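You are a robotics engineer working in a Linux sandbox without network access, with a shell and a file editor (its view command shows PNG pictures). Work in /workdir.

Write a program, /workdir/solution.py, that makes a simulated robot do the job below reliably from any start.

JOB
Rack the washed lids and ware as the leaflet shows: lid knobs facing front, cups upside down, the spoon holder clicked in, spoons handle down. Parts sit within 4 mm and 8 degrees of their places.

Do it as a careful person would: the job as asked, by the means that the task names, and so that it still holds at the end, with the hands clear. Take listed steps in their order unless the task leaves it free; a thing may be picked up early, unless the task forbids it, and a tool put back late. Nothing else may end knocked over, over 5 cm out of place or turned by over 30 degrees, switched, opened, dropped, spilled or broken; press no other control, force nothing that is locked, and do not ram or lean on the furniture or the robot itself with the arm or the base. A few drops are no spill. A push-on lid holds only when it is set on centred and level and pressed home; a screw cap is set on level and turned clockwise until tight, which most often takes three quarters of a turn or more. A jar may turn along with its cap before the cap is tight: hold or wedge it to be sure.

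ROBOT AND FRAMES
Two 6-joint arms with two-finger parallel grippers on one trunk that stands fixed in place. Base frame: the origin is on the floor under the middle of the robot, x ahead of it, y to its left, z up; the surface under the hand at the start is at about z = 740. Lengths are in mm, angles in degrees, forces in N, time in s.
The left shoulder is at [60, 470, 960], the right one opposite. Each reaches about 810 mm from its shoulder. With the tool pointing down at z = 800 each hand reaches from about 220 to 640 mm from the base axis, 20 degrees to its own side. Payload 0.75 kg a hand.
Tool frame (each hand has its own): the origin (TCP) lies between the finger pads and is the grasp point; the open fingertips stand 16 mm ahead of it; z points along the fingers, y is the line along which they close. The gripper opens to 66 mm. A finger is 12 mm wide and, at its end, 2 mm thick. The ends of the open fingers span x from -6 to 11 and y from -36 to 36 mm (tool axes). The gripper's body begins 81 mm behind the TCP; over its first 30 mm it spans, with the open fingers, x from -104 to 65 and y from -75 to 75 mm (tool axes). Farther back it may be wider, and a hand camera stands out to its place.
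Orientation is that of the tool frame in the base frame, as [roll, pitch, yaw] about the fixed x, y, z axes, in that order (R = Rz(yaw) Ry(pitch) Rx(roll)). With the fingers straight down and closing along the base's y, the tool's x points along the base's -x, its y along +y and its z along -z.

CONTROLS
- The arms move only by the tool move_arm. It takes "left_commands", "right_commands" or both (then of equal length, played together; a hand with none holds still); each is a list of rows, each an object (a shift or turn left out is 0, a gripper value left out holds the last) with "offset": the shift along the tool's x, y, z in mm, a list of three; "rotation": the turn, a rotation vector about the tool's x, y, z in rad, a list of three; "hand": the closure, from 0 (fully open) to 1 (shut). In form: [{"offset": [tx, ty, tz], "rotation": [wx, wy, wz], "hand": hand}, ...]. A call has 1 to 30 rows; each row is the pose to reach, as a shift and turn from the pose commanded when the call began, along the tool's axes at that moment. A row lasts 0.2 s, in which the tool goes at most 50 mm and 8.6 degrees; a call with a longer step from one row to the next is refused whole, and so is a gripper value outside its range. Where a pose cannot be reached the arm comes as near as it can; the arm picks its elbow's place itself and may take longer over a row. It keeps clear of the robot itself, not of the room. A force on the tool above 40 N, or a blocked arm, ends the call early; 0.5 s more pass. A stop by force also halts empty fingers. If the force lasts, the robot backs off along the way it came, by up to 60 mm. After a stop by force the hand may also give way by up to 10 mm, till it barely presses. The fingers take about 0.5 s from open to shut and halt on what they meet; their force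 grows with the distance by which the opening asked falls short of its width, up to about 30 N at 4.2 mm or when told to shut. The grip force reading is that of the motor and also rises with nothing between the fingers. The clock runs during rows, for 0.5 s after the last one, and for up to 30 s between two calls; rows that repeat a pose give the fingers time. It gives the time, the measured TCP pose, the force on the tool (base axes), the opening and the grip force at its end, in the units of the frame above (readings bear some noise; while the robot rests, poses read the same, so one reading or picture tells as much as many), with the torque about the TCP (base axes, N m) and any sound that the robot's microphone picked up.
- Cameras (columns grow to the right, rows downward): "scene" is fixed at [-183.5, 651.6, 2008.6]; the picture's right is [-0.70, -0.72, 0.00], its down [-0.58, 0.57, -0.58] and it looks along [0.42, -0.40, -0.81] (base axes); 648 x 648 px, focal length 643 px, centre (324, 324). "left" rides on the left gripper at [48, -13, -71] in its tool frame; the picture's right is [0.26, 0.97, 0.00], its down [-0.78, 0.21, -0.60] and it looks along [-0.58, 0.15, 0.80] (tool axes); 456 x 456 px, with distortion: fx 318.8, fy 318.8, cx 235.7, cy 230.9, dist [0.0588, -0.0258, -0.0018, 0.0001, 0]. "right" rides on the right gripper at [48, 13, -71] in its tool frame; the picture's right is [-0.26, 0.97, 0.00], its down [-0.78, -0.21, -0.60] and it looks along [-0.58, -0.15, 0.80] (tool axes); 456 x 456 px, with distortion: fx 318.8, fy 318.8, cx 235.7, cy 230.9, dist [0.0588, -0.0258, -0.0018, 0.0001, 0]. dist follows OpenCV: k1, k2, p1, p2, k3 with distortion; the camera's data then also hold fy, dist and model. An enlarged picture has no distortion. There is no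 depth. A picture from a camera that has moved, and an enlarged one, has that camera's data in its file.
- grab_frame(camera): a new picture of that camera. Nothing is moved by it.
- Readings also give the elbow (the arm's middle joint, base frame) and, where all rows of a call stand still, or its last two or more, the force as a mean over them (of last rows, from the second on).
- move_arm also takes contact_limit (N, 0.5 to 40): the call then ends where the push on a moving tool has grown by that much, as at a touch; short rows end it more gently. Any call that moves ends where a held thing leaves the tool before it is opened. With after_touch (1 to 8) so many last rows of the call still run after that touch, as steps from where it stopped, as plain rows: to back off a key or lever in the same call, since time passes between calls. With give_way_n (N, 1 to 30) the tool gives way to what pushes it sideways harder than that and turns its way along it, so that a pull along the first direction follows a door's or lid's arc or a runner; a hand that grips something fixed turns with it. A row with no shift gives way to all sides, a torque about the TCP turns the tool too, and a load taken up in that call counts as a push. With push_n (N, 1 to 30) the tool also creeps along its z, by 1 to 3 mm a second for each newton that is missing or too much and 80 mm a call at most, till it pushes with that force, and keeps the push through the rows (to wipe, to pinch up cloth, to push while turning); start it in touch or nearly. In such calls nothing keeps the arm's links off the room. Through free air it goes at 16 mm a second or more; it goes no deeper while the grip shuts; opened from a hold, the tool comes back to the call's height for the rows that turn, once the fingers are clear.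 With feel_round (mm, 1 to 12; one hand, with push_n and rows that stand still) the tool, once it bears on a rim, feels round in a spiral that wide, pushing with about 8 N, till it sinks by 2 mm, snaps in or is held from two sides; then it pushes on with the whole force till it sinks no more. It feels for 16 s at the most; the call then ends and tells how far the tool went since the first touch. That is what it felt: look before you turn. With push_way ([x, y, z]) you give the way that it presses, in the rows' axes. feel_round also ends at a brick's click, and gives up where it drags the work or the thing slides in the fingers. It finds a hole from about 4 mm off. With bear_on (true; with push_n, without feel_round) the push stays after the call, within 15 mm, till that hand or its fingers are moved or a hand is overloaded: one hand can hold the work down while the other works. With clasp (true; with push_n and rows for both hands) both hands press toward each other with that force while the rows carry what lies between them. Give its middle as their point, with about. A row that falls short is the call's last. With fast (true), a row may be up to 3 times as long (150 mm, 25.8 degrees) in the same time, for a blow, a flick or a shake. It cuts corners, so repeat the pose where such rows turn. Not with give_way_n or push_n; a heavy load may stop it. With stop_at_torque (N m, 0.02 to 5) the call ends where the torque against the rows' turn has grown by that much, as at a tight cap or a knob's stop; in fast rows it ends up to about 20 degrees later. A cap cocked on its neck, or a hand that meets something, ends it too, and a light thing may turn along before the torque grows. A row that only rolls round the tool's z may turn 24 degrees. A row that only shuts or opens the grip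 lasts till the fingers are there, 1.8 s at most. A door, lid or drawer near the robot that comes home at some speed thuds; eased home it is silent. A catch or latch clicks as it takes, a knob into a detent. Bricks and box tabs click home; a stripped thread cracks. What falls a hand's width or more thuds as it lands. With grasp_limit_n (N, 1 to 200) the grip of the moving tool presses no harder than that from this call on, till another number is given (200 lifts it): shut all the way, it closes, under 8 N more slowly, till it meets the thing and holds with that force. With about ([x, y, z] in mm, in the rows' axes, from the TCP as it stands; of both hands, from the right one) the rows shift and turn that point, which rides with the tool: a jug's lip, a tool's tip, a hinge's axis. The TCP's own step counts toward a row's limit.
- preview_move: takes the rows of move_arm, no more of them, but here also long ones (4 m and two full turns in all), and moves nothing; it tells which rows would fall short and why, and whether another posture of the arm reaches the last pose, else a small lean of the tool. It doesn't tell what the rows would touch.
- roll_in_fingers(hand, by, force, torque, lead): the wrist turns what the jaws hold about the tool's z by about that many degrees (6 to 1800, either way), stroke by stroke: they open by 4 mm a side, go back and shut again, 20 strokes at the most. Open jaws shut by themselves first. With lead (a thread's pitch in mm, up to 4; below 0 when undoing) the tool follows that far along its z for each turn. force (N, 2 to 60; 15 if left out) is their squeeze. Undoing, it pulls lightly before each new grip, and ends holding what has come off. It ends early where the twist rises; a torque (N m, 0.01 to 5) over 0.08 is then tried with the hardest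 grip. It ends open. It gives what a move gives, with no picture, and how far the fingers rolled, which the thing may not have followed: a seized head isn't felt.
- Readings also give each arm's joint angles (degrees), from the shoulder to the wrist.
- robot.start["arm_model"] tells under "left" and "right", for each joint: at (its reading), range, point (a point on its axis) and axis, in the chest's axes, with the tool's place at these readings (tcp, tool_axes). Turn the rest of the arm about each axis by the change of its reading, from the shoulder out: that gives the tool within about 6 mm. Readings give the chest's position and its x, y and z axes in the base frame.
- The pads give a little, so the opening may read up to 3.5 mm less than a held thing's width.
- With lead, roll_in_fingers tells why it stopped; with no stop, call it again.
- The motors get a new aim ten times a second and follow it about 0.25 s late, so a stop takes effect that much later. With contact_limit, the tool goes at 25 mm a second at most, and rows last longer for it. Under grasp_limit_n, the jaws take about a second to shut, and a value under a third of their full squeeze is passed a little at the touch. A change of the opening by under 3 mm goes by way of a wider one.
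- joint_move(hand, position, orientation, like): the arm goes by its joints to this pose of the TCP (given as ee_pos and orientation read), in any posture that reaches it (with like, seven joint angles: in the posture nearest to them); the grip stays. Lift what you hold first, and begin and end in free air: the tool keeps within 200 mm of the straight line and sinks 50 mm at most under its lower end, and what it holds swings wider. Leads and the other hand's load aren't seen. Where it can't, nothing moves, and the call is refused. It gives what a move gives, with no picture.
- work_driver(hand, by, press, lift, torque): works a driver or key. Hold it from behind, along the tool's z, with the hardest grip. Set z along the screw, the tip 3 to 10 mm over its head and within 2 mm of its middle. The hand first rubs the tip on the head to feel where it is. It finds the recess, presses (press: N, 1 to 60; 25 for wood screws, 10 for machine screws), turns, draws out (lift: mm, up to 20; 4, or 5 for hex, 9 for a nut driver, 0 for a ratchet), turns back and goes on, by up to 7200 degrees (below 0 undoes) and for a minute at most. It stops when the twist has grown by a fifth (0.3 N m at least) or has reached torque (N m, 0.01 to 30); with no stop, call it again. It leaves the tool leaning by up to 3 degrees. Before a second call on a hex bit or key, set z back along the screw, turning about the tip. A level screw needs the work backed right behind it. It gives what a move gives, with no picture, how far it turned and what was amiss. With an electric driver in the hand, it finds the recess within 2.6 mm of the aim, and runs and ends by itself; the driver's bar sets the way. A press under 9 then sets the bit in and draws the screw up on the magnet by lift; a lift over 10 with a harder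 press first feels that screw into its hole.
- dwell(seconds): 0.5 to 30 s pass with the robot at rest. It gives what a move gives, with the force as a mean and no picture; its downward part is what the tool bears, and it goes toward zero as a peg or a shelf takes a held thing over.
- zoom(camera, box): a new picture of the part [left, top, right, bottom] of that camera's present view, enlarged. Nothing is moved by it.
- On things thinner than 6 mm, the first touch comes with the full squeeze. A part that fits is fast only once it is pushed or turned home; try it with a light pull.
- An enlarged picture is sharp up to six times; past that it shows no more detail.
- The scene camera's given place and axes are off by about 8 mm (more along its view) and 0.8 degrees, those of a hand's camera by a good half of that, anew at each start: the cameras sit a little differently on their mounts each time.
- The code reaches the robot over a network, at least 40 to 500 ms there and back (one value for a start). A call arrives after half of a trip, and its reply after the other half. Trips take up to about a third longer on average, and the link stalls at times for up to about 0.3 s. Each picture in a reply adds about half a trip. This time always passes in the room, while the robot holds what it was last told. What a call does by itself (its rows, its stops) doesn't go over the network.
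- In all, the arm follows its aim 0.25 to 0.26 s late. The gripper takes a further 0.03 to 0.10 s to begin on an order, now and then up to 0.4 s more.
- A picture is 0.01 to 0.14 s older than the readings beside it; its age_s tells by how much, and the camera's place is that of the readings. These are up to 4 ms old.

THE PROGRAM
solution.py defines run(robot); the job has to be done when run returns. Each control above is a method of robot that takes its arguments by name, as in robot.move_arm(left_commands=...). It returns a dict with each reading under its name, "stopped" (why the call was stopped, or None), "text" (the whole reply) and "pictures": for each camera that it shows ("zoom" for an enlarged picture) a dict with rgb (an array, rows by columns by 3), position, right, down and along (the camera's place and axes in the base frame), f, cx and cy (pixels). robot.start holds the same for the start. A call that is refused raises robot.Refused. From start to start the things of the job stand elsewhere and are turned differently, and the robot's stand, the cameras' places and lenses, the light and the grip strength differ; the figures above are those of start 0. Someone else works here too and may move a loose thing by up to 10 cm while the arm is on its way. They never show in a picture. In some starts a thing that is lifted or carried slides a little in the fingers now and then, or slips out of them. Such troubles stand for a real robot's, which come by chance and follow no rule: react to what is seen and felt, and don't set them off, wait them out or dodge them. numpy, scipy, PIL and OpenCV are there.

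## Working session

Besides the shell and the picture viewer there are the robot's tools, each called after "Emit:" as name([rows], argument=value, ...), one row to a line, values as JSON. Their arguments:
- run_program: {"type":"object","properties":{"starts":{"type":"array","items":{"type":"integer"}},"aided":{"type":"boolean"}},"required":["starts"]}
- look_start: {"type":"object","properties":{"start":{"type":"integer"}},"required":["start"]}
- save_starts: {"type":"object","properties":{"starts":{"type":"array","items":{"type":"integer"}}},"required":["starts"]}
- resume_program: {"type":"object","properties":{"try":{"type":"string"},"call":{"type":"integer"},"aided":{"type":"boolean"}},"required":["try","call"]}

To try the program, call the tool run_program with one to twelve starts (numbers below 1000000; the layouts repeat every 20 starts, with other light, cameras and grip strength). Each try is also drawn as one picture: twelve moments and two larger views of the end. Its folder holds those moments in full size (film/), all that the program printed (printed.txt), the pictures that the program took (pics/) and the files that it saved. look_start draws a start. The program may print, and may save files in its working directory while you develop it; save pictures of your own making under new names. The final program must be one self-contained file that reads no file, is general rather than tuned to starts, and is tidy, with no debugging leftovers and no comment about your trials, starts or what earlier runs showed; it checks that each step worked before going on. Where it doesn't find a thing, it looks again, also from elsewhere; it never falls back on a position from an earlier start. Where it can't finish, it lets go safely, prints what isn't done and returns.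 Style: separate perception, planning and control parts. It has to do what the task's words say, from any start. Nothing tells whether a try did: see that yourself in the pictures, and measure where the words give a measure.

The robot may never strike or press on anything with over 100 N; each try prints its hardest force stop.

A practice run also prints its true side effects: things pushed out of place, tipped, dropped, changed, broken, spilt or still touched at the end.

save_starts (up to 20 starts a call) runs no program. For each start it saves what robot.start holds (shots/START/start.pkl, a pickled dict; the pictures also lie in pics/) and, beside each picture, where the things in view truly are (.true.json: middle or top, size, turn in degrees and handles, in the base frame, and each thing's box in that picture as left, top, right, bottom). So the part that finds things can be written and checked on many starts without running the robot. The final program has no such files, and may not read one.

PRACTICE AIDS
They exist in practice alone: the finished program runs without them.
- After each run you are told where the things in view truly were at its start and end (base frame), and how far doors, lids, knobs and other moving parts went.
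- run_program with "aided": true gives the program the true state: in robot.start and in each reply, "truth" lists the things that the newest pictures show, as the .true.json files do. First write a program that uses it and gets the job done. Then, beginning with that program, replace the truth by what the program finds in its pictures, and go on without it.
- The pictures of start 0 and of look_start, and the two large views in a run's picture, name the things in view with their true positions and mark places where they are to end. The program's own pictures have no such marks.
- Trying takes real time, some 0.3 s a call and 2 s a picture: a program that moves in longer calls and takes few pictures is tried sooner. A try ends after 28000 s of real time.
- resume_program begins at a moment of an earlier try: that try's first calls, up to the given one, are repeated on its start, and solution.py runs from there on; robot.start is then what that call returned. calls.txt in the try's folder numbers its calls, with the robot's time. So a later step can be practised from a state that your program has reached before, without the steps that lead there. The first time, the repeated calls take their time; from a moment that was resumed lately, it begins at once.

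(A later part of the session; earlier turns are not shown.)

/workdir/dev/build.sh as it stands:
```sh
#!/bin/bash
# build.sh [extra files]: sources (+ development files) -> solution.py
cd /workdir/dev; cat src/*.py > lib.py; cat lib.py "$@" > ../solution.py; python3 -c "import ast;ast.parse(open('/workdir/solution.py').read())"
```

```bash
cd /workdir/dev; ./build.sh; wc -l src/*.py; cat src/70_job.py
```

```text
   214 src/10_geometry.py
   125 src/20_robot.py
   260 src/30_things.py
   326 src/40_perception.py
   190 src/45_finding.py
   293 src/50_planning.py
   188 src/55_grips.py
   228 src/60_control.py
   609 src/70_job.py
  2433 total


# ======================================================================================================================
# The job
# ======================================================================================================================

RACK_REGION = grid(range(300, 700, 60), range(-400, 300, 60), [30])  # where it may stand
SIDE_AREAS = {"left": (-230, 330, 180, 700), "right": (-290, 300, -720, -180)}  # x from, x to, y from, y to in the rack's frame
LIKELY_WARE = {"left": (*LID_SIZES, "tumbler"), "right": ("plate", "holder", "bowl", "spoon")}  # where to look first
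SEARCH_STEPS = [(0, 0), (0, 0), (-0.8, 0), (0.8, 0), (0, 0.8), (0, -0.8), (-1.4, 0.8), (1.4, -0.8), (-1.4, -0.8), (1.4, 0.8)]
FINGER_END = np.array([[PAD_MIDDLE, 0, FINGERTIP]])
TROUBLES = (Setback, ValueError, cv2.error)  # a step that did not work, or a picture or a posture that makes no sense


class Cell:
    """The robot in its room: moves that keep clear of things, and looks at them."""

    def __init__(self, robot):
        self.calibration, self.room = Calibration(), Room()
        self.arms = {side: Arm(robot, side, self.calibration) for side in SIDES}
        self.cameras = Cameras(robot, self.calibration, self.arms)
        self.inspection = []  # the views of what was let go last

    def obstacles(self, side):
        partner = self.arms[other(side)]
        return self.room.on_the_way() + partner.body.solids(partner.joints).grown(8)

    def go(self, side, joints, margin=28.0):
        """Takes an arm to a posture, with less of a margin only where there is no other way."""
        arm = self.arms[side]
        if np.isnan(joints).any():
            raise Setback(f"the {side} arm cannot reach that far")
        if travel_length(arm.joints, joints) > 10:
            paths = (plan_path(arm.body, arm.joints, joints, self.obstacles(side), share * margin) for share in (1.0, 0.6, 0.3))
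            corners = next(filter(None, paths), None)
            if corners is None:
                raise Setback(f"the {side} arm finds no free way")
            arm.travel(corners)

    def rest(self, side, points):
        """Draws an arm back to where it hides least of some points from the scene camera."""
        arm, postures = self.arms[side], rest_postures(side)
        hidden = [arm.body.solids(joints).grown(15).hide(self.cameras.scene_pose[:3, 3], points).mean() for joints in postures]
        self.go(side, postures[np.argmin(hidden + travel_length(arm.joints, postures) / 20000)])

    def work_area(self):
        """Points spread over the rack, or over where it may stand."""
        return RACK_REGION if self.room.rack is None else apply(self.room.rack, RACK_POINTS)

    def withdraw(self, side):
        """Takes a hand away from whatever it is near: a load goes straight up, empty fingers go back along themselves."""
        arm = self.arms[side]
        for _ in range(3):
            if arm.body.gap(arm.joints, self.obstacles(side)) < 12:
                arm.ease()
                line = arm.body.line(arm.tool, shift(z=28) @ arm.tool if arm.hold else arm.tool @ shift(z=-25))[1:]
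                raised = arm.joints - np.outer([0.8, 1.6, 2.4], [0, 1, 0, 0, 0, 0])
                arm.follow(raised if np.isnan(line).any() else line)

    def recover(self, trouble):
        """After a step has gone wrong: finds out what the hands still hold, and gets them clear."""
        print(f"Trouble: {trouble}.")
        empty_first = sorted(SIDES, key=lambda side: bool(self.arms[side].hold))
        for step, side in itertools.product((self.feel, self.withdraw, self.stand_by), empty_first):
            try:
                step(side)
            except TROUBLES as further:
                print(f"Trouble: {further}.")

    def feel(self, side):
        self.arms[side].pause()

    def stand_by(self, side):
        if not self.arms[side].hold:
            self.rest(side, self.work_area())

    def persist(self, step, *arguments):
        """Does a step, and tries again if it goes wrong."""
        for _ in range(2):
            try:
                return step(*arguments)
            except TROUBLES as trouble:
                self.recover(trouble)
        return step(*arguments)

    def find_rack(self):
        """Gives the rack a first rough place, from the scene camera or else from a hand."""
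        for side in SIDES:
            self.rest(side, RACK_REGION)
        for name in ("scene",) + SIDES:
            if name != "scene":
                postures, _ = viewpoints(self.arms[name].body, RACK_REGION.mean(0), [480], [60, 75])
                self.go(name, postures[np.nanargmin(strain(postures))], 40.0)
            view = self.cameras.take(name, RACK_REGION if name == "scene" else None, 40)
            found = [rough_rack(shift(x, y), view) for x, y in grid([430, 550], [-260, -130, 0, 130])]
            pose = max(found, key=lambda pair: pair[0])[1]
            fit = sight_rack(pose, view, 1.5 if name == "scene" else 8.0)
            if fit.support > 0.55 and fit.seen > 0.3:
                self.calibration.first_rack = self.room.rack = self.room.site = pose
                return
            if name != "scene":
                self.rest(name, RACK_REGION)
        raise Setback("the rack was not found")

    def calibrate(self, side):
        """Looks at the rack from many sides till the arm's errors are known."""
        arm, calibration = self.arms[side], self.calibration
        postures, _ = viewpoints(arm.body, apply(self.room.rack, [10, 20, 30]), [290, 370], [32, 48, 64, 80], [-100, -50, 0, 50, 100])
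        postures = postures[strain(postures) < 0.5]
        postures = postures[np.random.default_rng(0).permutation(len(postures))[:160]]
        sightings = 0
        for _ in range(16):
            margin = 38.0 if sightings < 2 else 20.0
            obstacles = self.obstacles(side)
            for index in telling_postures(calibration, side, postures, arm.joints):
                camera = Camera(self.cameras.lenses[side], arm.body.tool(postures[index]) @ camera_mount(side),
                                ROBOT_TABLE + hand_solids(arm.width).moved(arm.body.tool(postures[index])))
                if camera.sees(self.work_area()).mean() > 0.65 and arm.body.gap(postures[index], obstacles) > margin:
                    break
            else:
                break
            self.go(side, postures[index], max(margin, 28.0))
            postures = np.delete(postures, index, 0)
            view = self.cameras.take(side)
            fit = sight_rack(self.room.rack, view, np.clip(2.5 * calibration.doubt(side, arm.readings), 1.0, 15.0))
            if fit.support > 0.58:
                calibration.add(side, arm.readings, inverse(fit.pose) @ view.pose, fit.covariance)
                self.room.rack = self.room.site = calibration.rack()
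                sightings += 1
            if sightings >= 9:
                break
        self.stand_by(side)
        if sightings < 5:
            raise Setback(f"the {side} hand does not see the rack well enough")

    def calibrate_scene_camera(self):
        view = self.cameras.take("scene", self.work_area(), 40)
        fit = sight_rack(self.room.rack, view, 3.0)
        self.cameras.scene_trusted = fit.support > 0.55 and fit.seen > 0.3
        if self.cameras.scene_trusted:
            self.cameras.scene_pose = self.room.rack @ inverse(fit.pose) @ view.pose

    def overlook(self, side, points, distances, count=1, earlier=(), subject=None, keep_out=Solids(), zoom=True):
        """Views of some points from an arm's camera, each as clear and from as new a direction as can be."""
        arm, partner, target, views = self.arms[side], self.arms[other(side)], points.mean(0), []
        obstacles = self.obstacles(side) + keep_out.grown(18)
        if not arm.hold and arm.body.holding(FULL_OPENING).gap(arm.joints, obstacles) > 4:
            arm.set_opening(FULL_OPENING)
        postures, eyes = viewpoints(arm.body, target, distances, [25, 40, 54, 66, 78] if subject else [42, 54, 66, 78], [-35, 0, 35])
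        ways, earlier = unit(eyes - target), [unit(view.eye - target) for view in earlier]
        screens = self.room.near_work([subject]) + partner.body.solids(partner.joints, partner.thing is not subject)
        for _ in range(count):
            likeness = np.max([abs(ways @ way) for way in earlier], 0) if earlier else 0.0
            costs = strain(postures) + travel_length(arm.joints, postures) / 4000 + norm(eyes - target, axis=1) / 800
            costs += 1.5 * likeness ** 3 + 2.0 * (likeness > 0.97) - (0.0 if subject else 0.8) * ways[:, 2]
            index = clearest_view(arm.body, self.cameras.lenses[side], postures, costs, points, screens, obstacles, 24.0)
            if index is None:
                break
            self.go(side, postures[index])
            views.append(self.cameras.take(side, points if zoom else None, 35, subject))
            earlier.append(ways[index])
        return views

    def scene_views(self, points, border, subject=None):
        """The scene camera's view of some points, if it can see them."""
        if self.cameras.scene_trusted and self.cameras.camera("scene", subject).sees(points).mean() > 0.2:
            return [self.cameras.take("scene", points, border, subject)]
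        return []

    def survey(self, side, kinds):
        """Finds what is still missing of some kinds of ware, on one side of the rack."""
        x0, x1, y0, y1 = SIDE_AREAS[side]
        points = apply(self.room.site, grid(np.linspace(x0, x1, 5), np.linspace(y0, y1, 5), [30]))
        self.rest(side, points)
        views = self.scene_views(points, 10)
        for parts in ((points[:15], points[10:]), (points[0::5], points[4::5], points[20:]), (points[1::5], points[3::5])):
            for part in parts:
                views += self.overlook(side, part, [340, 400], 2 if len(part) > 5 else 1, zoom=False)
            chart = Chart(views, self.room.site @ shift(x0 - 60, y0 - 40), (x1 - x0 + 100, y1 - y0 + 80))
            for kind in filter(self.room.missing, kinds):
                self.room.things += [Thing(kind, pose) for pose in find_things(kind, self.room.missing(kind), chart, self.room.near_work())]
            if not any(map(self.room.missing, kinds)):
                break
        self.stand_by(side)

    def prepare(self):
        """Finds the rack, the robot's own errors and the ware."""
        self.persist(self.find_rack)
        for side in SIDES:
            self.persist(self.calibrate, side)
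        self.calibrate_scene_camera()
        for side in SIDES:
            self.persist(self.survey, side, LIKELY_WARE[side])
        for side in SIDES:
            if any(map(self.room.missing, LIKELY_WARE[other(side)])):
                self.persist(self.survey, side, LIKELY_WARE[other(side)])
        self.room.surveyed = True

    def check_rack(self):
        """Makes sure that the rack has not been pushed. If it has, the step has to be planned anew."""
        for view in self.scene_views(self.work_area(), 110):
            pose = find_pushed_rack(self.room.rack, view, self.room.ware())
            if pose is not None:
                self.room.move_rack(pose)
                raise Setback("the rack has been pushed")

    def sight(self, thing, views):
        """Updates a resting thing's pose, and tells whether the views show it there or near by. The first view is the newest."""
        fit = fit_unmoved(thing.kind, thing.pose, views, self.room.near_work([thing]))
        margin = RACKED_MARGIN if self.room.in_rack(thing.pose[:3, 3]) else 0.06
        if convincing(thing.kind, fit, margin) and fit.supports.get(0, 1.0) > LEAST_SUPPORT.get(thing.kind, USUAL_SUPPORT) + margin - 0.16:
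            thing.pose = fit.pose
            return True
        return False

    def track(self, thing, views):
        """Looks for a standing thing round its last place, and tells whether it was found."""
        corner = shift(thing.pose[0, 3] - 220, thing.pose[1, 3] - 220)
        poses = find_things(thing.kind, 1, Chart(views, corner, (440, 440)), self.room.near_work([thing]))
        thing.pose = poses[0] if poses else thing.pose
        return bool(poses)

    def look_over(self, side, thing):
        """Finds a resting thing anew, and its neighbours with it, since someone may have moved them."""
        earlier = self.scene_views(thing.points(), 40)
        views = self.overlook(side, thing.points(), [240, 300], 1, subject=thing, zoom=False) + earlier
        moved = [t for t in self.room.loose_near(thing) if is_gone(t.kind, t.pose, views[:1], self.room.near_work([t]))]
        if moved or not self.sight(thing, views):
            views = self.overlook(side, thing.points(), [320, 380], 2, zoom=False) + self.scene_views(thing.points(), 150)
            thing.lost = not (self.sight(thing, views) or self.track(thing, views))
            for neighbour in moved:
                self.track(neighbour, views)
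        if thing.lost:
            raise Setback(f"the {thing.kind} is not where it was")
        return views

    def seek(self, thing):
        """Looks for a thing that has been moved or has fallen, from ever more sides and ever farther off."""
        if self.room.is_near_place(thing):
            self.examine(thing)
            if not thing.lost:
                return True
        middle, views = thing.pose[:3, 3] * [1, 1, 0], []
        sides = sorted(SIDES, key=lambda side: norm(shoulder_pose(side)[:2, 3] - middle[:2]))
        for side, reach in zip(sides + sides[:1], (150, 150, 300)):
            points = middle + grid(*2 * [np.linspace(-0.7 * reach, 0.7 * reach, 4)], [25])
            for arm_side in SIDES:
                self.rest(arm_side, points)
            views += self.scene_views(points, 60) + self.overlook(side, points, [150 + reach, 230 + reach], 3, views, zoom=False)
            pose = find_lost(thing.kind, thing.pose, views, reach, lambda spots: self.room.relief(spots, thing), self.room.near_work([thing]))
            if pose is not None:
                thing.pose, thing.lost = pose, False
                return True
        return False

    def check_grip(self, side, views, free=True, spread=GRIP_SPREAD):
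        """Measures how a held thing sits in the fingers, and tells whether the views show it. It cannot swing unless it is free."""
        arm, hold = self.arms[side], self.arms[side].hold
        pads = arm.tool @ shift(PAD_MIDDLE, 0, 8)
        pose = find_held(hold.thing.kind, arm.tool @ hold.pose, pads, views, self.room.near_work(), spread, free)
        if pose is not None:
            hold.pose, hold.thing.pose = inverse(arm.tool) @ pose, pose
        return pose is not None

    def glance(self, side, thing):
< truncated lines 277-329 >
....near_work([thing])), self.seated(thing, True)
            if convincing(thing.kind, fit, RACKED_MARGIN, 1.0):
                thing.pose = fit.pose
                thing.lost = not self.seated(thing, was_neat)
            else:
                thing.lost = fit.seen > 1.0 and not convincing(thing.kind, fit, -0.15)


class Job(Cell):
    """Carries the things to their places."""

    def bodies(self):
        return {side: arm.body for side, arm in self.arms.items()}

    def carrier(self, thing):
        return next((side for side, arm in self.arms.items() if arm.thing is thing), None)

    def station(self, thing, place):
        return Station(self.room.rack @ place.aims, self.room.near_work([thing]), place.rise, place.costs, place)

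    def filled(self, place):
        thing = self.room.meant_for(place)
        return bool(thing) and self.seated(thing) and (thing.kind != "holder" or thing.snapped)

    def approach(self, side, thing, start, end):
        """Brings an open hand in front of a thing, looks once more, and gives the grip to take."""
        arm, giver = self.arms[side], self.carrier(thing)
        views, doubted = self.inspection if giver or self.seated(thing) else self.look_over(side, thing), None
        for _ in range(5):
            expected = thing.pose
            start = Station(expected, start.obstacles, start.rise) if giver else berth(self.room, thing, start.rise)
            grip = plan_transfer(arm.body, grips_for(thing), [start, end])
            if grip.tools is None:
                raise Setback(f"the {side} hand finds no grip on the {thing.kind}")
            arm.set_opening(grip.opening)
            self.go(side, arm.body.solve(grip.tools[0] @ shift(z=-BACK_OFF)))
            if giver:
                if not self.check_grip(giver, self.glance(giver, thing) + [self.cameras.take(side, without=thing)]):
                    raise Setback(f"the {thing.kind} is not seen in the {giver} hand")
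            elif not self.sight(thing, [self.cameras.take(side)] + views):
                if doubted is None or norm(doubted[:3, 3] - expected[:3, 3]) > 4:
                    views, doubted = self.look_over(side, thing), expected
                    continue
            tool = thing.pose @ inverse(expected) @ grip.tools[0]
            if norm(tool[:3, 3] - grip.tools[0][:3, 3]) < 6:
                return (tool if giver else above(tool, self.room.ground(thing) - 0.5)), grip
        raise Setback(f"the {thing.kind} does not stay where it is")

    def reach(self, side, tool):
        """Brings the open fingers in along their own axis."""
        arm = self.arms[side]
        for back in (14.0, 5.0):
            arm.slide(tool @ shift(z=-back))
            arm.steer(tool @ shift(z=-back))
        if arm.settle(tool, 1.0, FINGER_END) > 3.5:
            raise Setback(f"the {side} hand does not get to its grip")

    def pick(self, side, thing, start, end):
        """Takes a thing up, or over from the other hand, in a grip that serves at two stations."""
        arm, giver = self.arms[side], self.carrier(thing)
        tool, grip = self.approach(side, thing, start, end)
        thing.misses.append(tool)
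        self.reach(side, tool)
        arm.set_opening(0.0)
        width = arm.width
        if not max(grip.width - 5.0, 1.2) < width < grip.width + 2.5:
            arm.set_opening(grip.opening)
            raise Setback(f"the fingers closed to {width:.0f} mm, which is not the {thing.kind}")
        thing.misses.pop()
        arm.hold, thing.held, thing.snapped = Hold(thing, inverse(tool) @ thing.pose, width, grip.opening), True, False
        if giver:
            self.let_go(giver)
        else:
            arm.slide(shift(z=start.rise) @ tool)
        if start.rise > 20:
            self.check_grip(side, self.glance(side, thing))

    def let_go(self, side):
        arm, hold = self.arms[side], self.arms[side].hold
        tool, arm.hold = arm.tool, None
        hold.thing.held = self.carrier(hold.thing) is not None
        arm.set_opening(hold.opening)
        arm.slide(tool @ shift(z=-BACK_OFF))

    def carry(self, side, station):
        """Takes a held thing to just over a station, and gives the pose that it is to have there."""
        arm = self.arms[side]
        transfer = plan_transfer(arm.body, arm.hold.grips(), [station])
        if transfer.tools is None:
            raise Setback(f"the {side} hand cannot put the {arm.thing.kind} down as it holds it")
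        self.go(side, arm.body.solve(shift(z=station.rise) @ transfer.tools[0]))
        return transfer.tools[0] @ arm.hold.pose

    def take_aim(self, side, goal, station, views, free):
        """Measures anew how a thing is held. That has to be known before it goes in, and to leave the hand room at its goal."""
        arm, hold = self.arms[side], self.arms[side].hold
        planned = goal @ inverse(hold.pose)
        if not self.check_grip(side, views, free) and free:
            if not self.check_grip(side, self.watch(side, hold.thing, [planned, planned @ shift(z=-BACK_OFF)], views)):
                self.put_away(side)
                raise Setback(f"the {hold.thing.kind} was not seen in the {side} hand")
        tool = goal @ inverse(hold.pose)
        if abs(to_twist(inverse(planned) @ tool)).max() > 4 and station.crowding(arm.body, tool, hold.width, hold.opening) == np.inf:
            raise Setback(f"the {hold.thing.kind} has slid in the {side} hand")

    def seen_caught(self, side, place):
        """Whether the holder has caught on its bracket and given way in the fingers, which the arm does not feel."""
        thing = self.arms[side].thing
        if not place or thing.kind != "holder":
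            return False
        fit = Fit(thing.shape, thing.pose, LOOSE_SPREAD, self.watch_again(side, thing), self.room.near_work())
        return convincing(thing.kind, fit) and not place.holds(inverse(self.room.rack) @ fit.pose)

    def set_down(self, side, goal, station):
        """Lets a held thing down to a pose. Where it catches on the way or misses, it is raised, looked at and tried again."""
        arm, hold, place = self.arms[side], self.arms[side].hold, station.place
        entry, (deepest, seated), press = (place.entry, place.depths, place.press) if place else (6.0, (-np.inf, 5.0), 0.0)
        foot = apply(inverse(goal), lowest_points(apply(goal, hold.thing.shape.balls[:, :3])))

        def aim(aside):
            return shift(*aside, 0) @ goal @ inverse(hold.pose), apply(hold.pose, foot)

        tool, height = aim((0, 0))[0], station.rise
        passage = [tool, tool @ shift(z=-BACK_OFF)]
        views = self.watch(side, hold.thing, passage)
        self.take_aim(side, goal, station, views, height > entry)
        for attempt, aside in enumerate(SEARCH_STEPS):
            tool, points = aim(aside)
            arm.settle(shift(z=height) @ tool, 0.8 if height <= entry + 4 else 1.2, points, (1, 1, 0.3))
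            if height > entry + 4:
                height = arm.let_down(tool, steps_down(height, entry), points)
                if height < entry + HELD_UP:
                    self.check_grip(side, self.watch_again(side, hold.thing), False, SLIDE_SPREAD)
                    (tool, points), height = aim(aside), entry
                    arm.settle(shift(z=entry) @ tool, 0.8, points, (1, 1, 0.3))
            if height <= entry + 4:
                height = arm.let_down(tool, steps_down(height, max(seated - 4.5, 0.3)), points)
                centred = norm(arm.miss(tool, points).mean(0)[:2]) < 2.0
                if press and height < (entry if centred else seated) and not arm.snapped:
                    height = arm.bed(tool, (height if height > 1.5 else 0.0) - press, points)
            missed = height < deepest
            if height < seated and not missed and (arm.snapped or not self.seen_caught(side, place)):
                hold.thing.snapped = arm.snapped
                return
            arm.ease()
            height = station.rise if missed else entry if height < entry + 2 else min(height + 10, station.rise)
            arm.slide(shift(z=height + 1) @ tool)
            if missed or attempt % 2 == 0:
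                views = self.watch(side, hold.thing, passage, views) if missed or attempt > 2 else self.watch_again(side, hold.thing)
                self.take_aim(side, goal, station, views, height > entry)
        raise Setback(f"the {hold.thing.kind} does not go down into its place")

    def put_away(self, side):
        """Lets a held thing down by feel, on a free spot if the hand can get to one, and lets go of it."""
        arm, thing = self.arms[side], self.arms[side].thing
        self.withdraw(side)
        station = Station(self.room.free_spots(thing) + [thing.first_pose], self.room.near_work([thing]), 70.0)
        if plan_transfer(arm.body, arm.hold.grips(), [station]).tools is not None:
            self.carry(side, station)
        height = move_balls(arm.tool, arm.body.front)[:, 2].min()
        arm.let_down(shift(z=-height) @ arm.tool, steps_down(height, -4.0), FINGER_END)
        arm.ease()
        self.let_go(side)
        thing.lost = True

    def click_in(self, thing):
        """Presses on the holder's middle till it snaps into its seat."""
        station = Station(self.room.rack @ thing.place.pose, self.room.near_work([thing]), 20.0)
        presses = {side: plan_transfer(body, HOLDER_PRESSES, [station]) for side, body in self.bodies().items()}
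        side = min(SIDES, key=lambda name: presses[name].cost)
        if presses[side].tools is None:
            raise Setback("no hand reaches the holder's middle")
        arm, tool = self.arms[side], presses[side].tools[0]
        self.rest(other(side), thing.points())
        arm.set_opening(0.0)
        self.go(side, arm.body.solve(shift(z=35) @ tool))
        arm.settle(shift(z=14) @ tool, 1.2, FINGER_END)
        arm.let_down(tool, np.arange(8, -34, -4), FINGER_END, 45.0)
        thing.snapped = arm.snapped
        arm.ease()
        arm.slide(shift(z=40) @ tool)
        arm.set_opening(FULL_OPENING)
        self.inspect(side, thing, thing.place)
        thing.snapped |= self.seated(thing) and thing.pose[2, 3] < RACK_FLOOR + 1.5

    def move_on(self, thing):
        """Takes a thing one leg on: to its place, or to where it can be taken anew."""
        target = self.station(thing, thing.place)
        side, end = plan_next_move(self.bodies(), {name: arm.hold for name, arm in self.arms.items()}, self.room, thing, target)
        if side is None:
            if thing.held:
                self.put_away(self.carrier(thing))
            thing.lost = True
            raise Setback(f"there is no way to bring the {thing.kind} to its place")
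        self.rest(other(side), thing.points())
        if not thing.held:
            self.pick(side, thing, berth(self.room, thing), end)
        self.check_rack()
        goal = self.carry(side, end)
        if end.taker:
            self.pick(other(side), thing, end.taker, target)
            self.rest(side, thing.points())
            side, end = other(side), target
            goal = self.carry(side, end)
        self.set_down(side, goal, end)
        self.let_go(side)
        self.inspect(side, thing, end.place)

    def touch_up(self, thing):
        """Sets a thing down anew that is seated but askew, if a hand has the room for that."""
        side, start, end = plan_touch_up(self.bodies(), self.room, thing)
        if side:
            self.rest(other(side), thing.points())
            self.check_rack()
            self.pick(side, thing, start, end)
            self.set_down(side, self.carry(side, end) if end.rise > end.place.entry else end.poses[0], end)
            self.let_go(side)
            self.inspect(side, thing, end.place)

    def choose(self, place):
        """The thing for a place: of those that are left, the nearest. One that was not found before is looked for again."""
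        for side in SIDES:
            if not (self.room.meant_for(place) or self.room.unassigned(place.kind)):
                self.persist(self.survey, side, [place.kind])
        if not self.room.meant_for(place) and self.room.unassigned(place.kind):
            self.room.assign(min(self.room.unassigned(place.kind), key=lambda thing: thing.pose[0, 3]), place)
        return self.room.meant_for(place)

    def fill(self, place):
        """Brings a thing to a place, leg by leg. After a setback it goes on from where the thing then is."""
        thing, setbacks, touch_ups = self.choose(place), 0, 0
        for _ in range(14 if thing else 0):
            try:
                if thing.lost and not self.seek(thing):
                    return
                if not self.seated(thing):
                    self.move_on(thing)
                elif thing.kind == "holder" and not thing.snapped:
                    self.click_in(thing)
                elif touch_ups < 4 and not self.seated(thing, neatly=True):
                    touch_ups += 1
                    self.touch_up(thing)
                else:
                    return
            except TROUBLES as trouble:
                self.recover(trouble)
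                setbacks += 1
                if setbacks == 6:
                    break
        self.free_hands()

    def free_hands(self):
        for side in SIDES:
            if self.arms[side].hold:
                self.persist(self.put_away, side)

    def work_through(self, places):
        """Fills the places that are still empty, in their order. Spoons need their holder."""
        for place in places:
            blocked = place.kind == "spoon" and not all(self.filled(seat) for seat in places if seat.kind == "holder")
            if not (self.filled(place) or blocked):
                self.fill(place)

    def finish(self):
        """Lets go of whatever is held and takes the hands clear."""
        self.free_hands()
        for side in SIDES:
            self.persist(self.stand_by, side)

    def report(self, places):
        undone = [f"{place.kind} in {place.name}" for place in places if not self.filled(place)]
        print("Not done: " + ", ".join(undone) + "." if undone else "All the ware is in the rack.")
        for place in filter(self.filled, places):
            *_, lean, turn = abs(place.misfit(inverse(self.room.rack) @ self.room.meant_for(place).pose))
            if max(lean, turn) > 8:
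                print(f"The {place.kind} in {place.name} " + (f"leans by {lean:.0f}" if lean > turn else f"is turned by {turn:.0f}") + " degrees.")


def run(robot):
    job, places = Job(robot), leaflet_places()
    try:
        try:
            job.prepare()
            for stage in ([place for place in places if place.kind not in CUP_SIZES], places):
                job.work_through(stage)
                job.persist(job.review)
                job.work_through(stage)
        finally:
            job.finish()
    except TROUBLES as trouble:
        print(f"Given up: {trouble}.")
    job.report(places)
```

```bash
cd /workdir/dev; cat src/60_control.py
```

```text
# ======================================================================================================================
# Control
# ======================================================================================================================

HELD_UP = 7.0  # a tool that stays this far above its aim is resting on something


class Setback(Exception):
    """A step did not work."""


def order(robot, control, **arguments):
    try:
        return getattr(robot, control)(**arguments)
    except robot.Refused as refusal:
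        raise Setback(f"{control} was refused: {refusal}") from None


def joint_readings(reply, side):
    angles, sign = reply[side + "_joint angles"], MIRROR[side]
    return np.array([sign * angles[0], angles[1], angles[3], sign * angles[4], angles[5], sign * angles[6]], float)


class Arm:
    """Moves one arm in the world frame. Its joints are soft and have friction, so their aims lead the angles wanted."""

    def __init__(self, robot, side, calibration):
        self.robot, self.side, self.calibration = robot, side, calibration
        self.hold = None
        self.snapped = False  # whether something has been heard to snap home
        self.read(robot.start)
        self.forget_aim()

    def forget_aim(self):
        """After a stop the aim is only roughly known: it is about where the arm stands."""
        self.aim, self.push, self.trim, self.adrift = self.readings, np.zeros(6), np.zeros(6), True

    def read(self, reply):
        self.reply, self.width = reply, reply[self.side + "_width"]
        self.snapped |= any(sound in str(reply.get("heard")) for sound in ("snap", "click"))
        pose = shift(*reply[self.side + "_ee_pos"])
        pose[:3, :3] = Rotation.from_euler("xyz", reply[self.side + "_orientation"], degrees=True).as_matrix()
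        self.readings = nearest_joints(inverse(shoulder_pose(self.side)) @ pose, joint_readings(reply, self.side))

    @property
    def thing(self):
        return self.hold.thing if self.hold else None

    @property
    def joints(self):
        return self.readings + self.calibration.offsets(self.side)

    @property
    def body(self):
        load = (self.thing.shape, self.hold.pose) if self.hold else None
        return Body(self.side, self.calibration.shoulder(self.side), self.width, load)

    @property
    def tool(self):
        return self.calibration.shoulder(self.side) @ tool_pose(self.joints)

    def lead(self, joints, push):
        """The aims at which the joints come to these angles when pushed in these directions."""
        torques = gravity_torques(joints)
        sag = torques * [0, 0.13, 0.13, 0.5, 0.15, 0] + [0, 0.2, 0, 0, 0, 0]
        friction = np.array([0.12, 0.3 + 0.07 * abs(torques[1]), 0.4, 0.18, 0.16, 0.12])
        return joints - self.calibration.offsets(self.side) - sag + push * friction + self.trim

    def take_command(self):
        """Gives the arm an aim where it stands, so that later rows have a known pose to count from."""
        self.push, self.trim = np.zeros(6), np.zeros(6)
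        aim = self.lead(self.joints, self.push)
        pose, sign = shoulder_pose(self.side) @ tool_pose(aim), MIRROR[self.side]
        self.read(order(
            self.robot, "joint_move", hand=self.side, position=pose[:3, 3].tolist(),
            orientation=(Rotation.from_matrix(pose[:3, :3]).as_euler("xyz") / DEG).tolist(),
            like=[float(a) for a in (sign * aim[0], aim[1], 0, aim[2], sign * aim[3], aim[4], sign * aim[5])]))
        self.aim, self.adrift = aim, False

    def play(self, aims):
        """Sends joint aims, one for each row."""
        for first in range(0, len(aims), 30):
            part = aims[first:first + 30]
            twists = to_twist(inverse(tool_pose(self.aim)) @ tool_pose(part))
            rows = [{"offset": t[:3].tolist(), "rotation": (t[3:] * DEG).tolist()} for t in twists]
            self.read(order(self.robot, "move_arm", **{self.side + "_commands": rows}))
            self.aim, stop = part[-1], self.reply["stopped"] or "out of reach" * ("out of reach" in self.reply["text"])
            if stop:
                self.forget_aim()
            self.mind_load()
            if stop:
                raise Setback(f"the {self.side} arm was stopped: {stop}")

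    def mind_load(self):
        """Keeps a held thing's pose up to date, and notices when the fingers have closed on nothing."""
        thing = self.thing
        if thing:
            thing.pose = self.tool @ self.hold.pose
            if self.width < 1.2 or "left the tool" in str(self.reply.get("stopped")):
                self.hold, thing.held, thing.lost = None, False, True
                thing.pose[2, 3] = min(thing.pose[2, 3], thing.first_pose[2, 3])
                raise Setback(f"the {thing.kind} has slipped out of the {self.side} hand")

    def follow(self, path):
        """Passes through postures, one for each row."""
        if np.isnan(path).any():
            raise Setback(f"the {self.side} arm cannot reach that far")
        aims, last = [], self.joints
        for joints in path:
            moving = abs(joints - last) * JOINT_LEVERS > 0.45
            self.push, last = np.where(moving, np.sign(joints - last), self.push), np.where(moving, joints, last)
            aims.append(self.lead(joints, self.push))
        easing = math.ceil(travel_length(self.aim, aims[0]) / 16)
        self.play(np.vstack([between_joints(self.aim, aims[0], np.arange(1, easing) / easing), aims]))

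    def travel(self, corners, step=None):
        """Goes through postures in straight joins, easing off at each. A row is at most step millimetres long."""
        if self.adrift:
            self.take_command()
        step = step or (24.0 if self.hold else 38.0)
        path = []
        for start, end in zip(corners, corners[1:]):
            tools = tool_pose(between_joints(start, end, np.linspace(0, 1, 13)))
            twists = to_twist(inverse(tools[:-1]) @ tools[1:])
            count = math.ceil(12 * max(norm(twists[:, :3], axis=1).max(), 5.5 * norm(twists[:, 3:], axis=1).max(), 0.1) / step)
            speeds = np.r_[0.25, 0.6, np.ones(max(count - 1, 0)), 0.6, 0.25]
            path += list(between_joints(start, end, np.cumsum(speeds) / speeds.sum()))
        self.trim = self.trim / 2
        self.follow(np.array(path))

    def slide(self, tool, step=8.0):
        """Takes the tool along a straight line."""
        self.follow(self.body.line(self.tool, tool, step)[1:])

    def miss(self, tool, points):
        """How far points that ride with the tool are from where they would be at this tool pose."""
        return apply(self.tool, points) - apply(tool, points)

    def steer(self, tool):
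        """Trims the aims by what the joints now lack of a tool pose."""
        errors = np.nan_to_num(self.body.solve(tool, loosely=True) - self.joints)
        self.trim = np.clip(self.trim + np.where(errors * self.push > 0, 0.65, 0.35) * errors, -1.0, 1.0)

    def settle(self, tool, tolerance=1.0, points=np.zeros((1, 3)), weights=(1, 1, 1), tries=12):
        """Goes to a tool pose and corrects the aim till the points are within the tolerance; gives how far off they stay."""
        for attempt in range(tries + 1):
            miss = norm(self.miss(tool, points) * weights, axis=1).max()
            if miss < tolerance * max(1, attempt / 6) or attempt == tries:
                return miss
            if attempt:
                self.steer(tool)
            self.slide(tool)

    def let_down(self, tool, heights, points, most_lag=HELD_UP):
        """Goes down through heights over a tool pose, steering at each, and gives the height at which it ends or is held up."""
        self.snapped = False
        for height in heights:
            self.follow(self.body.solve(shift(z=height) @ tool, loosely=True)[None])
            lag = self.miss(shift(z=height) @ tool, points)[:, 2].mean()
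            if lag > most_lag or self.snapped:
                break
            self.steer(shift(z=height + lag * (0.2 if height > 4 else 1.0)) @ tool)
        return height + lag

    def bed(self, tool, height, points, tolerance=0.7):
        """Aims at a height over a tool pose that makes the load bear lightly, and shifts it till it is right over that pose."""
        for attempt in range(10):
            self.follow(self.body.solve(shift(z=height) @ tool, loosely=True)[None])
            miss = self.miss(tool, points).mean(0)
            if norm(miss[:2]) < tolerance * max(1, attempt / 4) or self.snapped:
                break
            self.steer(shift(z=miss[2]) @ tool)
        return miss[2]

    def ease(self):
        """Stops pressing: brings the aim back to where the arm stands."""
        self.push, self.trim = np.zeros(6), np.zeros(6)
        self.follow(self.joints[None])

    def pause(self):
        """Lets things come to rest, and takes fresh readings."""
        self.read(order(self.robot, "dwell", seconds=0.5))
        self.mind_load()

    def set_opening(self, opening):
        if opening == 0 or abs(opening - self.width) > 1:
            hand = float(np.clip(1 - opening / FULL_OPENING, 0, 1))
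            self.read(order(self.robot, "move_arm", **{self.side + "_commands": [{"hand": hand}]}))
            if self.reply["stopped"]:
                self.forget_aim()


class Cameras:
    """Takes pictures and gives them their true poses."""

    def __init__(self, robot, calibration, arms):
        self.robot, self.calibration, self.arms = robot, calibration, arms
        self.lenses = robot.start["pictures"]
        self.scene_pose, self.scene_trusted = calibration.trunk() @ camera_pose(self.lenses["scene"]), False

    def blockers(self, name, without=None):
        """The robot as it stands, but for one held thing."""
        return Solids.join([ROBOT_TABLE] + [arm.body.solids(arm.joints, arm.thing is not without) for arm in self.arms.values()])

    def camera(self, name, without=None):
        pose = self.scene_pose if name == "scene" else self.calibration.camera(name, self.arms[name].readings)
        return Camera(self.lenses[name], pose, self.blockers(name, without))

    def take(self, name, points=None, border=0.0, without=None):
        """A view from a camera, enlarged to some points with a border of so many millimetres if they are given."""
        camera = self.camera(name, without)
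        half = np.inf
        if points is not None:
            pixels = np.clip(camera.project(points), 0, camera.size)
            half = max(np.ptp(pixels, axis=0).max() / 2 + border * camera.focal / norm(points.mean(0) - camera.eye), camera.size[0] / 11)
        if half < 0.42 * camera.size[0]:
            middle = np.clip((pixels.min(0) + pixels.max(0)) / 2, half + 1, camera.size - half - 1).astype(int)
            box = [int(v) for v in np.r_[middle - int(half), middle + int(half)]]
            picture = order(self.robot, "zoom", camera=name, box=box)["pictures"]["zoom"]
        else:
            picture = order(self.robot, "grab_frame", camera=name)["pictures"][name]
        if name == "scene":
            return View(picture, self.scene_pose, camera.blockers)
        arm = self.arms[name]
        arm.readings = nearest_joints(inverse(shoulder_pose(name)) @ camera_pose(picture) @ inverse(camera_mount(name)), arm.readings)
        return View(picture, self.calibration.camera(name, arm.readings), camera.blockers)
```

```bash
cd /workdir/dev; sed -n 272,335p src/70_job.py; cat src/55_grips.py
```

```text
        postures = [arm.joints] + [arm.body.solve(tool, loosely=True) for tool in tools]
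        keep_out = Solids.join(arm.body.solids(joints) for joints in postures if not np.isnan(joints).any())
        return views + self.overlook(other(side), thing.points(), [230, 320, 420], 1, [views[0], *earlier], thing, keep_out)

    def watch_again(self, side, thing):
        """Views from both hands as they stand; the scene camera stands in if the other hand does not see the thing."""
        points = thing.points()
        if self.cameras.camera(other(side), thing).sees(points, self.room.near_work([thing])).mean() < 0.2:
            return self.glance(side, thing)
        return [self.cameras.take(side, without=thing), self.cameras.take(other(side), points, 25, thing)]

    def seated(self, thing, neatly=False):
        return not (thing.held or thing.lost) and thing.place.holds(inverse(self.room.rack) @ thing.pose, neatly)

    def measure(self, thing, place, views):
        """Finds how a thing has come to rest, in a place or elsewhere, and tells whether all is well with it."""
        rests = self.room.rack @ place.rests if place else []
        pose = find_released(thing.kind, thing.pose, rests, views, self.room.near_work([thing]))
        self.inspection, thing.lost = views, pose is None
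        thing.pose = thing.pose if thing.lost else pose
        return not thing.lost and (not place or place.holds(inverse(self.room.rack) @ pose, neatly=True))

    def inspect(self, side, thing, place):
        """Looks at a thing that a hand has just left. If all is not well with it, a further view has to agree."""
        views = self.watch(side, thing)
        if not self.measure(thing, place, views):
            self.measure(thing, place, views + self.overlook(side, thing.points(), [220, 300], 1, views, thing))

    def examine(self, thing):
        """Takes a close look from both hands at a thing that ought to be in its place."""
        views = []
        for side in SIDES:
            self.stand_by(other(side))
            views += self.overlook(side, thing.points(), [220, 300, 400], 2, views, thing)
        self.measure(thing, thing.place, views)

    def review(self):
        """Looks the whole rack over, in case a later step has upset an earlier one. What seems amiss counts as lost."""
        for side in SIDES:
            self.stand_by(side)
        self.check_rack()
        views = self.scene_views(self.work_area(), 90)
        for side in SIDES:
            views += self.overlook(side, self.work_area() + 30 * EZ, [300, 360], 2, views, zoom=False)
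            self.stand_by(side)
        for thing in filter(self.seated, [thing for thing in self.room.things if thing.place and thing.kind != "holder"]):
            fit, was_neat = Fit(thing.shape, thing.pose, LOOSE_SPREAD / 2, views, self.room.near_work([thing])), self.seated(thing, True)
            if convincing(thing.kind, fit, RACKED_MARGIN, 1.0):
                thing.pose = fit.pose
                thing.lost = not self.seated(thing, was_neat)
            else:
                thing.lost = fit.seen > 1.0 and not convincing(thing.kind, fit, -0.15)


class Job(Cell):
    """Carries the things to their places."""

    def bodies(self):
        return {side: arm.body for side, arm in self.arms.items()}

    def carrier(self, thing):
        return next((side for side, arm in self.arms.items() if arm.thing is thing), None)

    def station(self, thing, place):


class Grips:
    """The ways to hold one kind of thing, and the turns that leave it looking the same.

    Each way has a tool pose in the thing's frame, a cost, the width that it spans and the opening that it needs.
    """

    def __init__(self, choices, spins):
        self.tools, self.costs, self.widths, self.openings = (np.array(column) for column in zip(*choices))
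        self.spins = np.array(spins)


def pinches(point, depth, tilts, width, opening, cost=0.0, stance=np.eye(4)):
    """Tool poses from above that close along y on a point, depth behind the fingertips, tilted about y."""
    return [(shift(*point) @ stance @ rot_y(tilt) @ DOWN @ rot_z(flip) @ shift(-PAD_MIDDLE, 0, depth - FINGERTIP),
             cost + (tilt / 55) ** 2, width, opening) for tilt in tilts for flip in (0, 180)]


def make_grips():
    round_spins = rot_z(np.arange(0, 360, 8))
    grips = {}
    for kind, (radius, height) in LID_SIZES.items():
        knob = pinches([0, 0, height - 6], 9, (0, 12, 24, 36, 48), 41, 62)
        rim = pinches([radius, 0, 5], 11, (-50, -30, -15, 0, 15, 30, 50), 4.2, 22, 6.0, rot_y(90) @ rot_z(90))
        grips[kind] = Grips(knob + rim, round_spins)
    grips["tumbler"] = Grips(pinches([0, 0, 72], 8, (0, 15, 30, 40, 48, 56, 64, 72, 85), 49, 66)
                             + pinches([0, 0, 55], 8, (100, 118, 135), 52, 66), round_spins)
    grips["bowl"] = Grips(pinches([0, 0, 23], 9, (0, 15, 30, 42, 55), 53, 66) + pinches([0, 0, 17], 9, (75, 97, 118), 54, 66)
                          + pinches([0, 0, 7], 9, (132, 142, 152), 57, 66), round_spins)
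    wall = [pinch for tilt in range(-40, 41, 10)
            for pinch in pinches([0, 82.3, 5 + 5 * abs(math.sin(tilt * DEG))], 0, [tilt], 3.5, 16, 0, rot_x(-20.5))]
    grips["plate"] = Grips(wall, round_spins)
    tubes = pinches([18, 0, 52], 9, range(-30, 46, 15), 25, 44)
    for azimuth in (-25, 0, 25):
        tubes += pinches([54, 0, 52], 9, (0, 15, 30, 42, 54), 25, 44, 0.6 + abs(azimuth) / 40, rot_z(azimuth))
    grips["holder"] = Grips(tubes, rot_z([0, 180]))
    grips["spoon"] = spoon_grips({10: 0.0, 16: 0.1, 4: 0.2}, {0: 0.0, 4: 0.6}, 5.5)
    grips["standing spoon"] = spoon_grips({18: 0.0, 10: 0.5}, {0: 0.0, 7: 0.2, 14: 0.6}, 8.0)
    return grips


def spoon_grips(handle_costs, roll_costs, depth):
    """By the handle, at some places along it; across the bowl, so deep and rolled by some angles; or flat on the bowl."""
    handle = [pinch for x, cost in handle_costs.items() for pinch in pinches([x, 0, 0], 6, range(0, 51, 10), 8, 24, cost)]
    across = [pinch for size, cost in roll_costs.items() for roll in sorted({-size, size})
              for pinch in pinches([51, 0, -1], depth, (20, 30, 38, 45, 60, 75), 26.5, 37, 1.0 + cost, rot_x(roll))]
    flat = [pinch for sign in (-1, 1) for pinch in pinches([52, 0, -1], 5, (30, 45, 60, 75, 90), 6.5, 22, 2.5, rot_x(90 * sign))]
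    return Grips(handle + across + flat, rot_x([0]))


def grips_for(thing):
    return GRIPS["standing spoon" if thing.kind == "spoon" and abs(thing.pose[2, 0]) > 0.7 else thing.kind]


GRIPS = make_grips()
HOLDER_PRESSES = Grips([press for azimuth in range(0, 360, 30) for press in pinches([18, 0, 62], 0, (15, 28, 40, 50), 0, 0, 0, rot_z(azimuth))],
                       rot_z([0, 180]))  # shut fingers in the mouth of a middle tube
BACK_OFF, LIFT = 50.0, 40.0


class Hold:
    """How a thing sits in a hand: its pose in the tool frame, the fingers' width on it and the opening that frees it."""

    def __init__(self, thing, pose, width, opening):
        self.thing, self.pose, self.width, self.opening = thing, pose, width, opening

    def grips(self):
        return Grips([(inverse(self.pose), 0.0, self.width, self.opening)], GRIPS[self.thing.kind].spins)


class Station:
    """Poses at which a thing may be taken or let go. The open hand comes and goes along its fingers, the load straight up and down."""

    def __init__(self, poses, obstacles, rise=LIFT, costs=0.0, place=None):
        self.poses, self.obstacles, self.rise, self.place = np.reshape(poses, (-1, 4, 4)), obstacles, rise, place
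        self.costs = np.broadcast_to(costs, len(self.poses))
        self.taker = None  # for a station in the air: the one at which the other hand takes over
        self.shunned = []  # tool poses that have failed here

    def options(self, body, grips):
        """The tool poses for each grip, and their costs as far as the arm's reach goes."""
        tools = (self.poses[:, None] @ grips.spins).reshape(-1, 4, 4) @ grips.tools[:, None]
        ends = (tools, tools @ shift(z=-BACK_OFF), shift(z=self.rise) @ tools)
        strains = np.nan_to_num(np.max([strain(body.solve(end)) for end in ends], 0), nan=np.inf, posinf=np.inf)
        for failed in self.shunned:
            unlike = norm(tools[..., :3, 3] - failed[:3, 3], axis=-1) / 30 + norm(tools[..., :3, 2] - failed[:3, 2], axis=-1) / 0.6
            strains += 4 * np.exp(-unlike ** 2)
        return tools, strains + np.repeat(self.costs, len(grips.spins))

    def crowding(self, body, tool, width, opening):
        """A cost for how near the arm comes to other things; infinite if it would touch one."""
        gap = body.holding(opening).least_gap(body.line(tool, tool @ shift(z=-BACK_OFF), 25), self.obstacles, 0.5)
        if gap > 0.5:
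            gap = min(gap, body.holding(width).least_gap(body.line(tool, shift(z=self.rise) @ tool, 25)[1:], self.obstacles, 0.5))
        return (max(10 - gap, 0) / 6) ** 2 if gap > 0.5 else np.inf


class Transfer:
    """A grip's cost, its tool pose at each of some stations, its width and its opening."""

    def __init__(self, cost=np.inf, tools=None, width=None, opening=None):
        self.cost, self.tools, self.width, self.opening = cost, tools, width, opening


def plan_transfer(body, grips, stations, worst=np.inf):
    """The best grip that serves all stations; one of infinite cost if none costs less than worst."""
    tools, costs = zip(*(station.options(body, grips) for station in stations))
    checked = set()
    while True:
        totals = grips.costs + sum(cost.min(1) for cost in costs)
        grip = totals.argmin()
        if totals[grip] >= worst:
            return Transfer()
        picks = [(k, grip, cost[grip].argmin()) for k, cost in enumerate(costs)]
        pending = [pick for pick in picks if pick not in checked]
        if not pending:
            return Transfer(totals[grip], [tools[k][grip, i] for k, _, i in picks], grips.widths[grip], grips.openings[grip])
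        k, _, i = pending[-1]
        costs[k][grip, i] += stations[k].crowding(body, tools[k][grip, i], grips.widths[grip], grips.openings[grip])
        checked.add(pending[-1])


def berth(room, thing, rise=None):
    """The station at which a thing rests. One that is in or at its place has to be raised till it comes free."""
    station = Station(thing.pose, room.near_work([thing]), rise or (thing.place.rise if room.is_near_place(thing) else LIFT))
    station.shunned = thing.misses
    return station


def changeovers(room, thing, giver):
    """Stations at which an arm can leave a thing to be taken anew: free spots, and for the plate also the other hand."""
    obstacles = room.near_work([thing])
    spots = room.free_spots(thing) + (room.lying_spots(thing) if thing.kind in CUP_SIZES and thing.has_fallen() else [])
    stations = [Station(spot, obstacles) for spot in spots if thing.held or norm(to_twist(inverse(spot) @ thing.pose)) > 20]
    for x, y in grid([330, 400], [-80, 0, 80]) if thing.kind == "plate" else ():
        given, taken = (Station(shift(x, y, 250), obstacles + Solids.box([-500, y, 200], [900, y + 900 * sign, 900]), 0.0)
                        for sign in (MIRROR[giver], -MIRROR[giver]))
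        given.taker = taken
        stations.append(given)
    return stations


def plan_leg(bodies, holds, room, thing, target):
    """The arm for the next leg of a thing's way to a station, and where that leg ends: there, or at a changeover."""
    def first_cost(side, end, worst):
        if thing.held:
            return plan_transfer(bodies[side], holds[side].grips(), [end], worst).cost
        return plan_transfer(bodies[side], grips_for(thing), [start, end], worst).cost

    start, least, leg = berth(room, thing), np.inf, (None, None)
    sides = [side for side in SIDES if not thing.held or holds[side] and holds[side].thing is thing]
    for side in sides:
        cost = first_cost(side, target, least)
        if cost < least:
            least, leg = cost, (side, target)
    extra = {"tumbler": 1.5, "plate": 2.5}.get(thing.kind, 10.0)
    for side in sides if least > extra else ():
        for end in changeovers(room, thing, side):
            cost = extra + first_cost(side, end, least - extra)
            if cost < least:
                cost += min(plan_transfer(bodies[taker], GRIPS[thing.kind], [end.taker or end, target], least - cost).cost
                            for taker in ([other(side)] if end.taker else SIDES))
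            if cost < least:
                least, leg = cost, (side, end)
    return leg


def plan_next_move(bodies, holds, room, thing, target):
    """The next leg to a station. A fallen thing for which there is none may first be stood on a free spot."""
    side, end = plan_leg(bodies, holds, room, thing, target)
    if side is None and thing.has_fallen() and room.free_spots(thing):
        return plan_leg(bodies, holds, room, thing, Station(room.free_spots(thing), target.obstacles))
    return side, end


def plan_touch_up(bodies, room, thing):
    """The arm that can straighten a seated thing, and the two stations. Unless it has to be turned far, it is raised only a little."""
    place, grips, obstacles = thing.place, grips_for(thing), room.near_work([thing])
    for aim in place.neat_aims():
        goals = room.rack @ aim @ grips.spins
        changes = norm(to_twist(inverse(thing.pose) @ goals), axis=1)
        rise = place.entry if changes.min() < 25 else place.rise
        stations = berth(room, thing, rise), Station(goals[changes.argmin()], obstacles, rise, place=place)
        costs = {side: plan_transfer(body, grips, stations).cost for side, body in bodies.items()}
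        if min(costs.values()) < np.inf:
            return min(SIDES, key=costs.get), *stations
    return None, None, None
```

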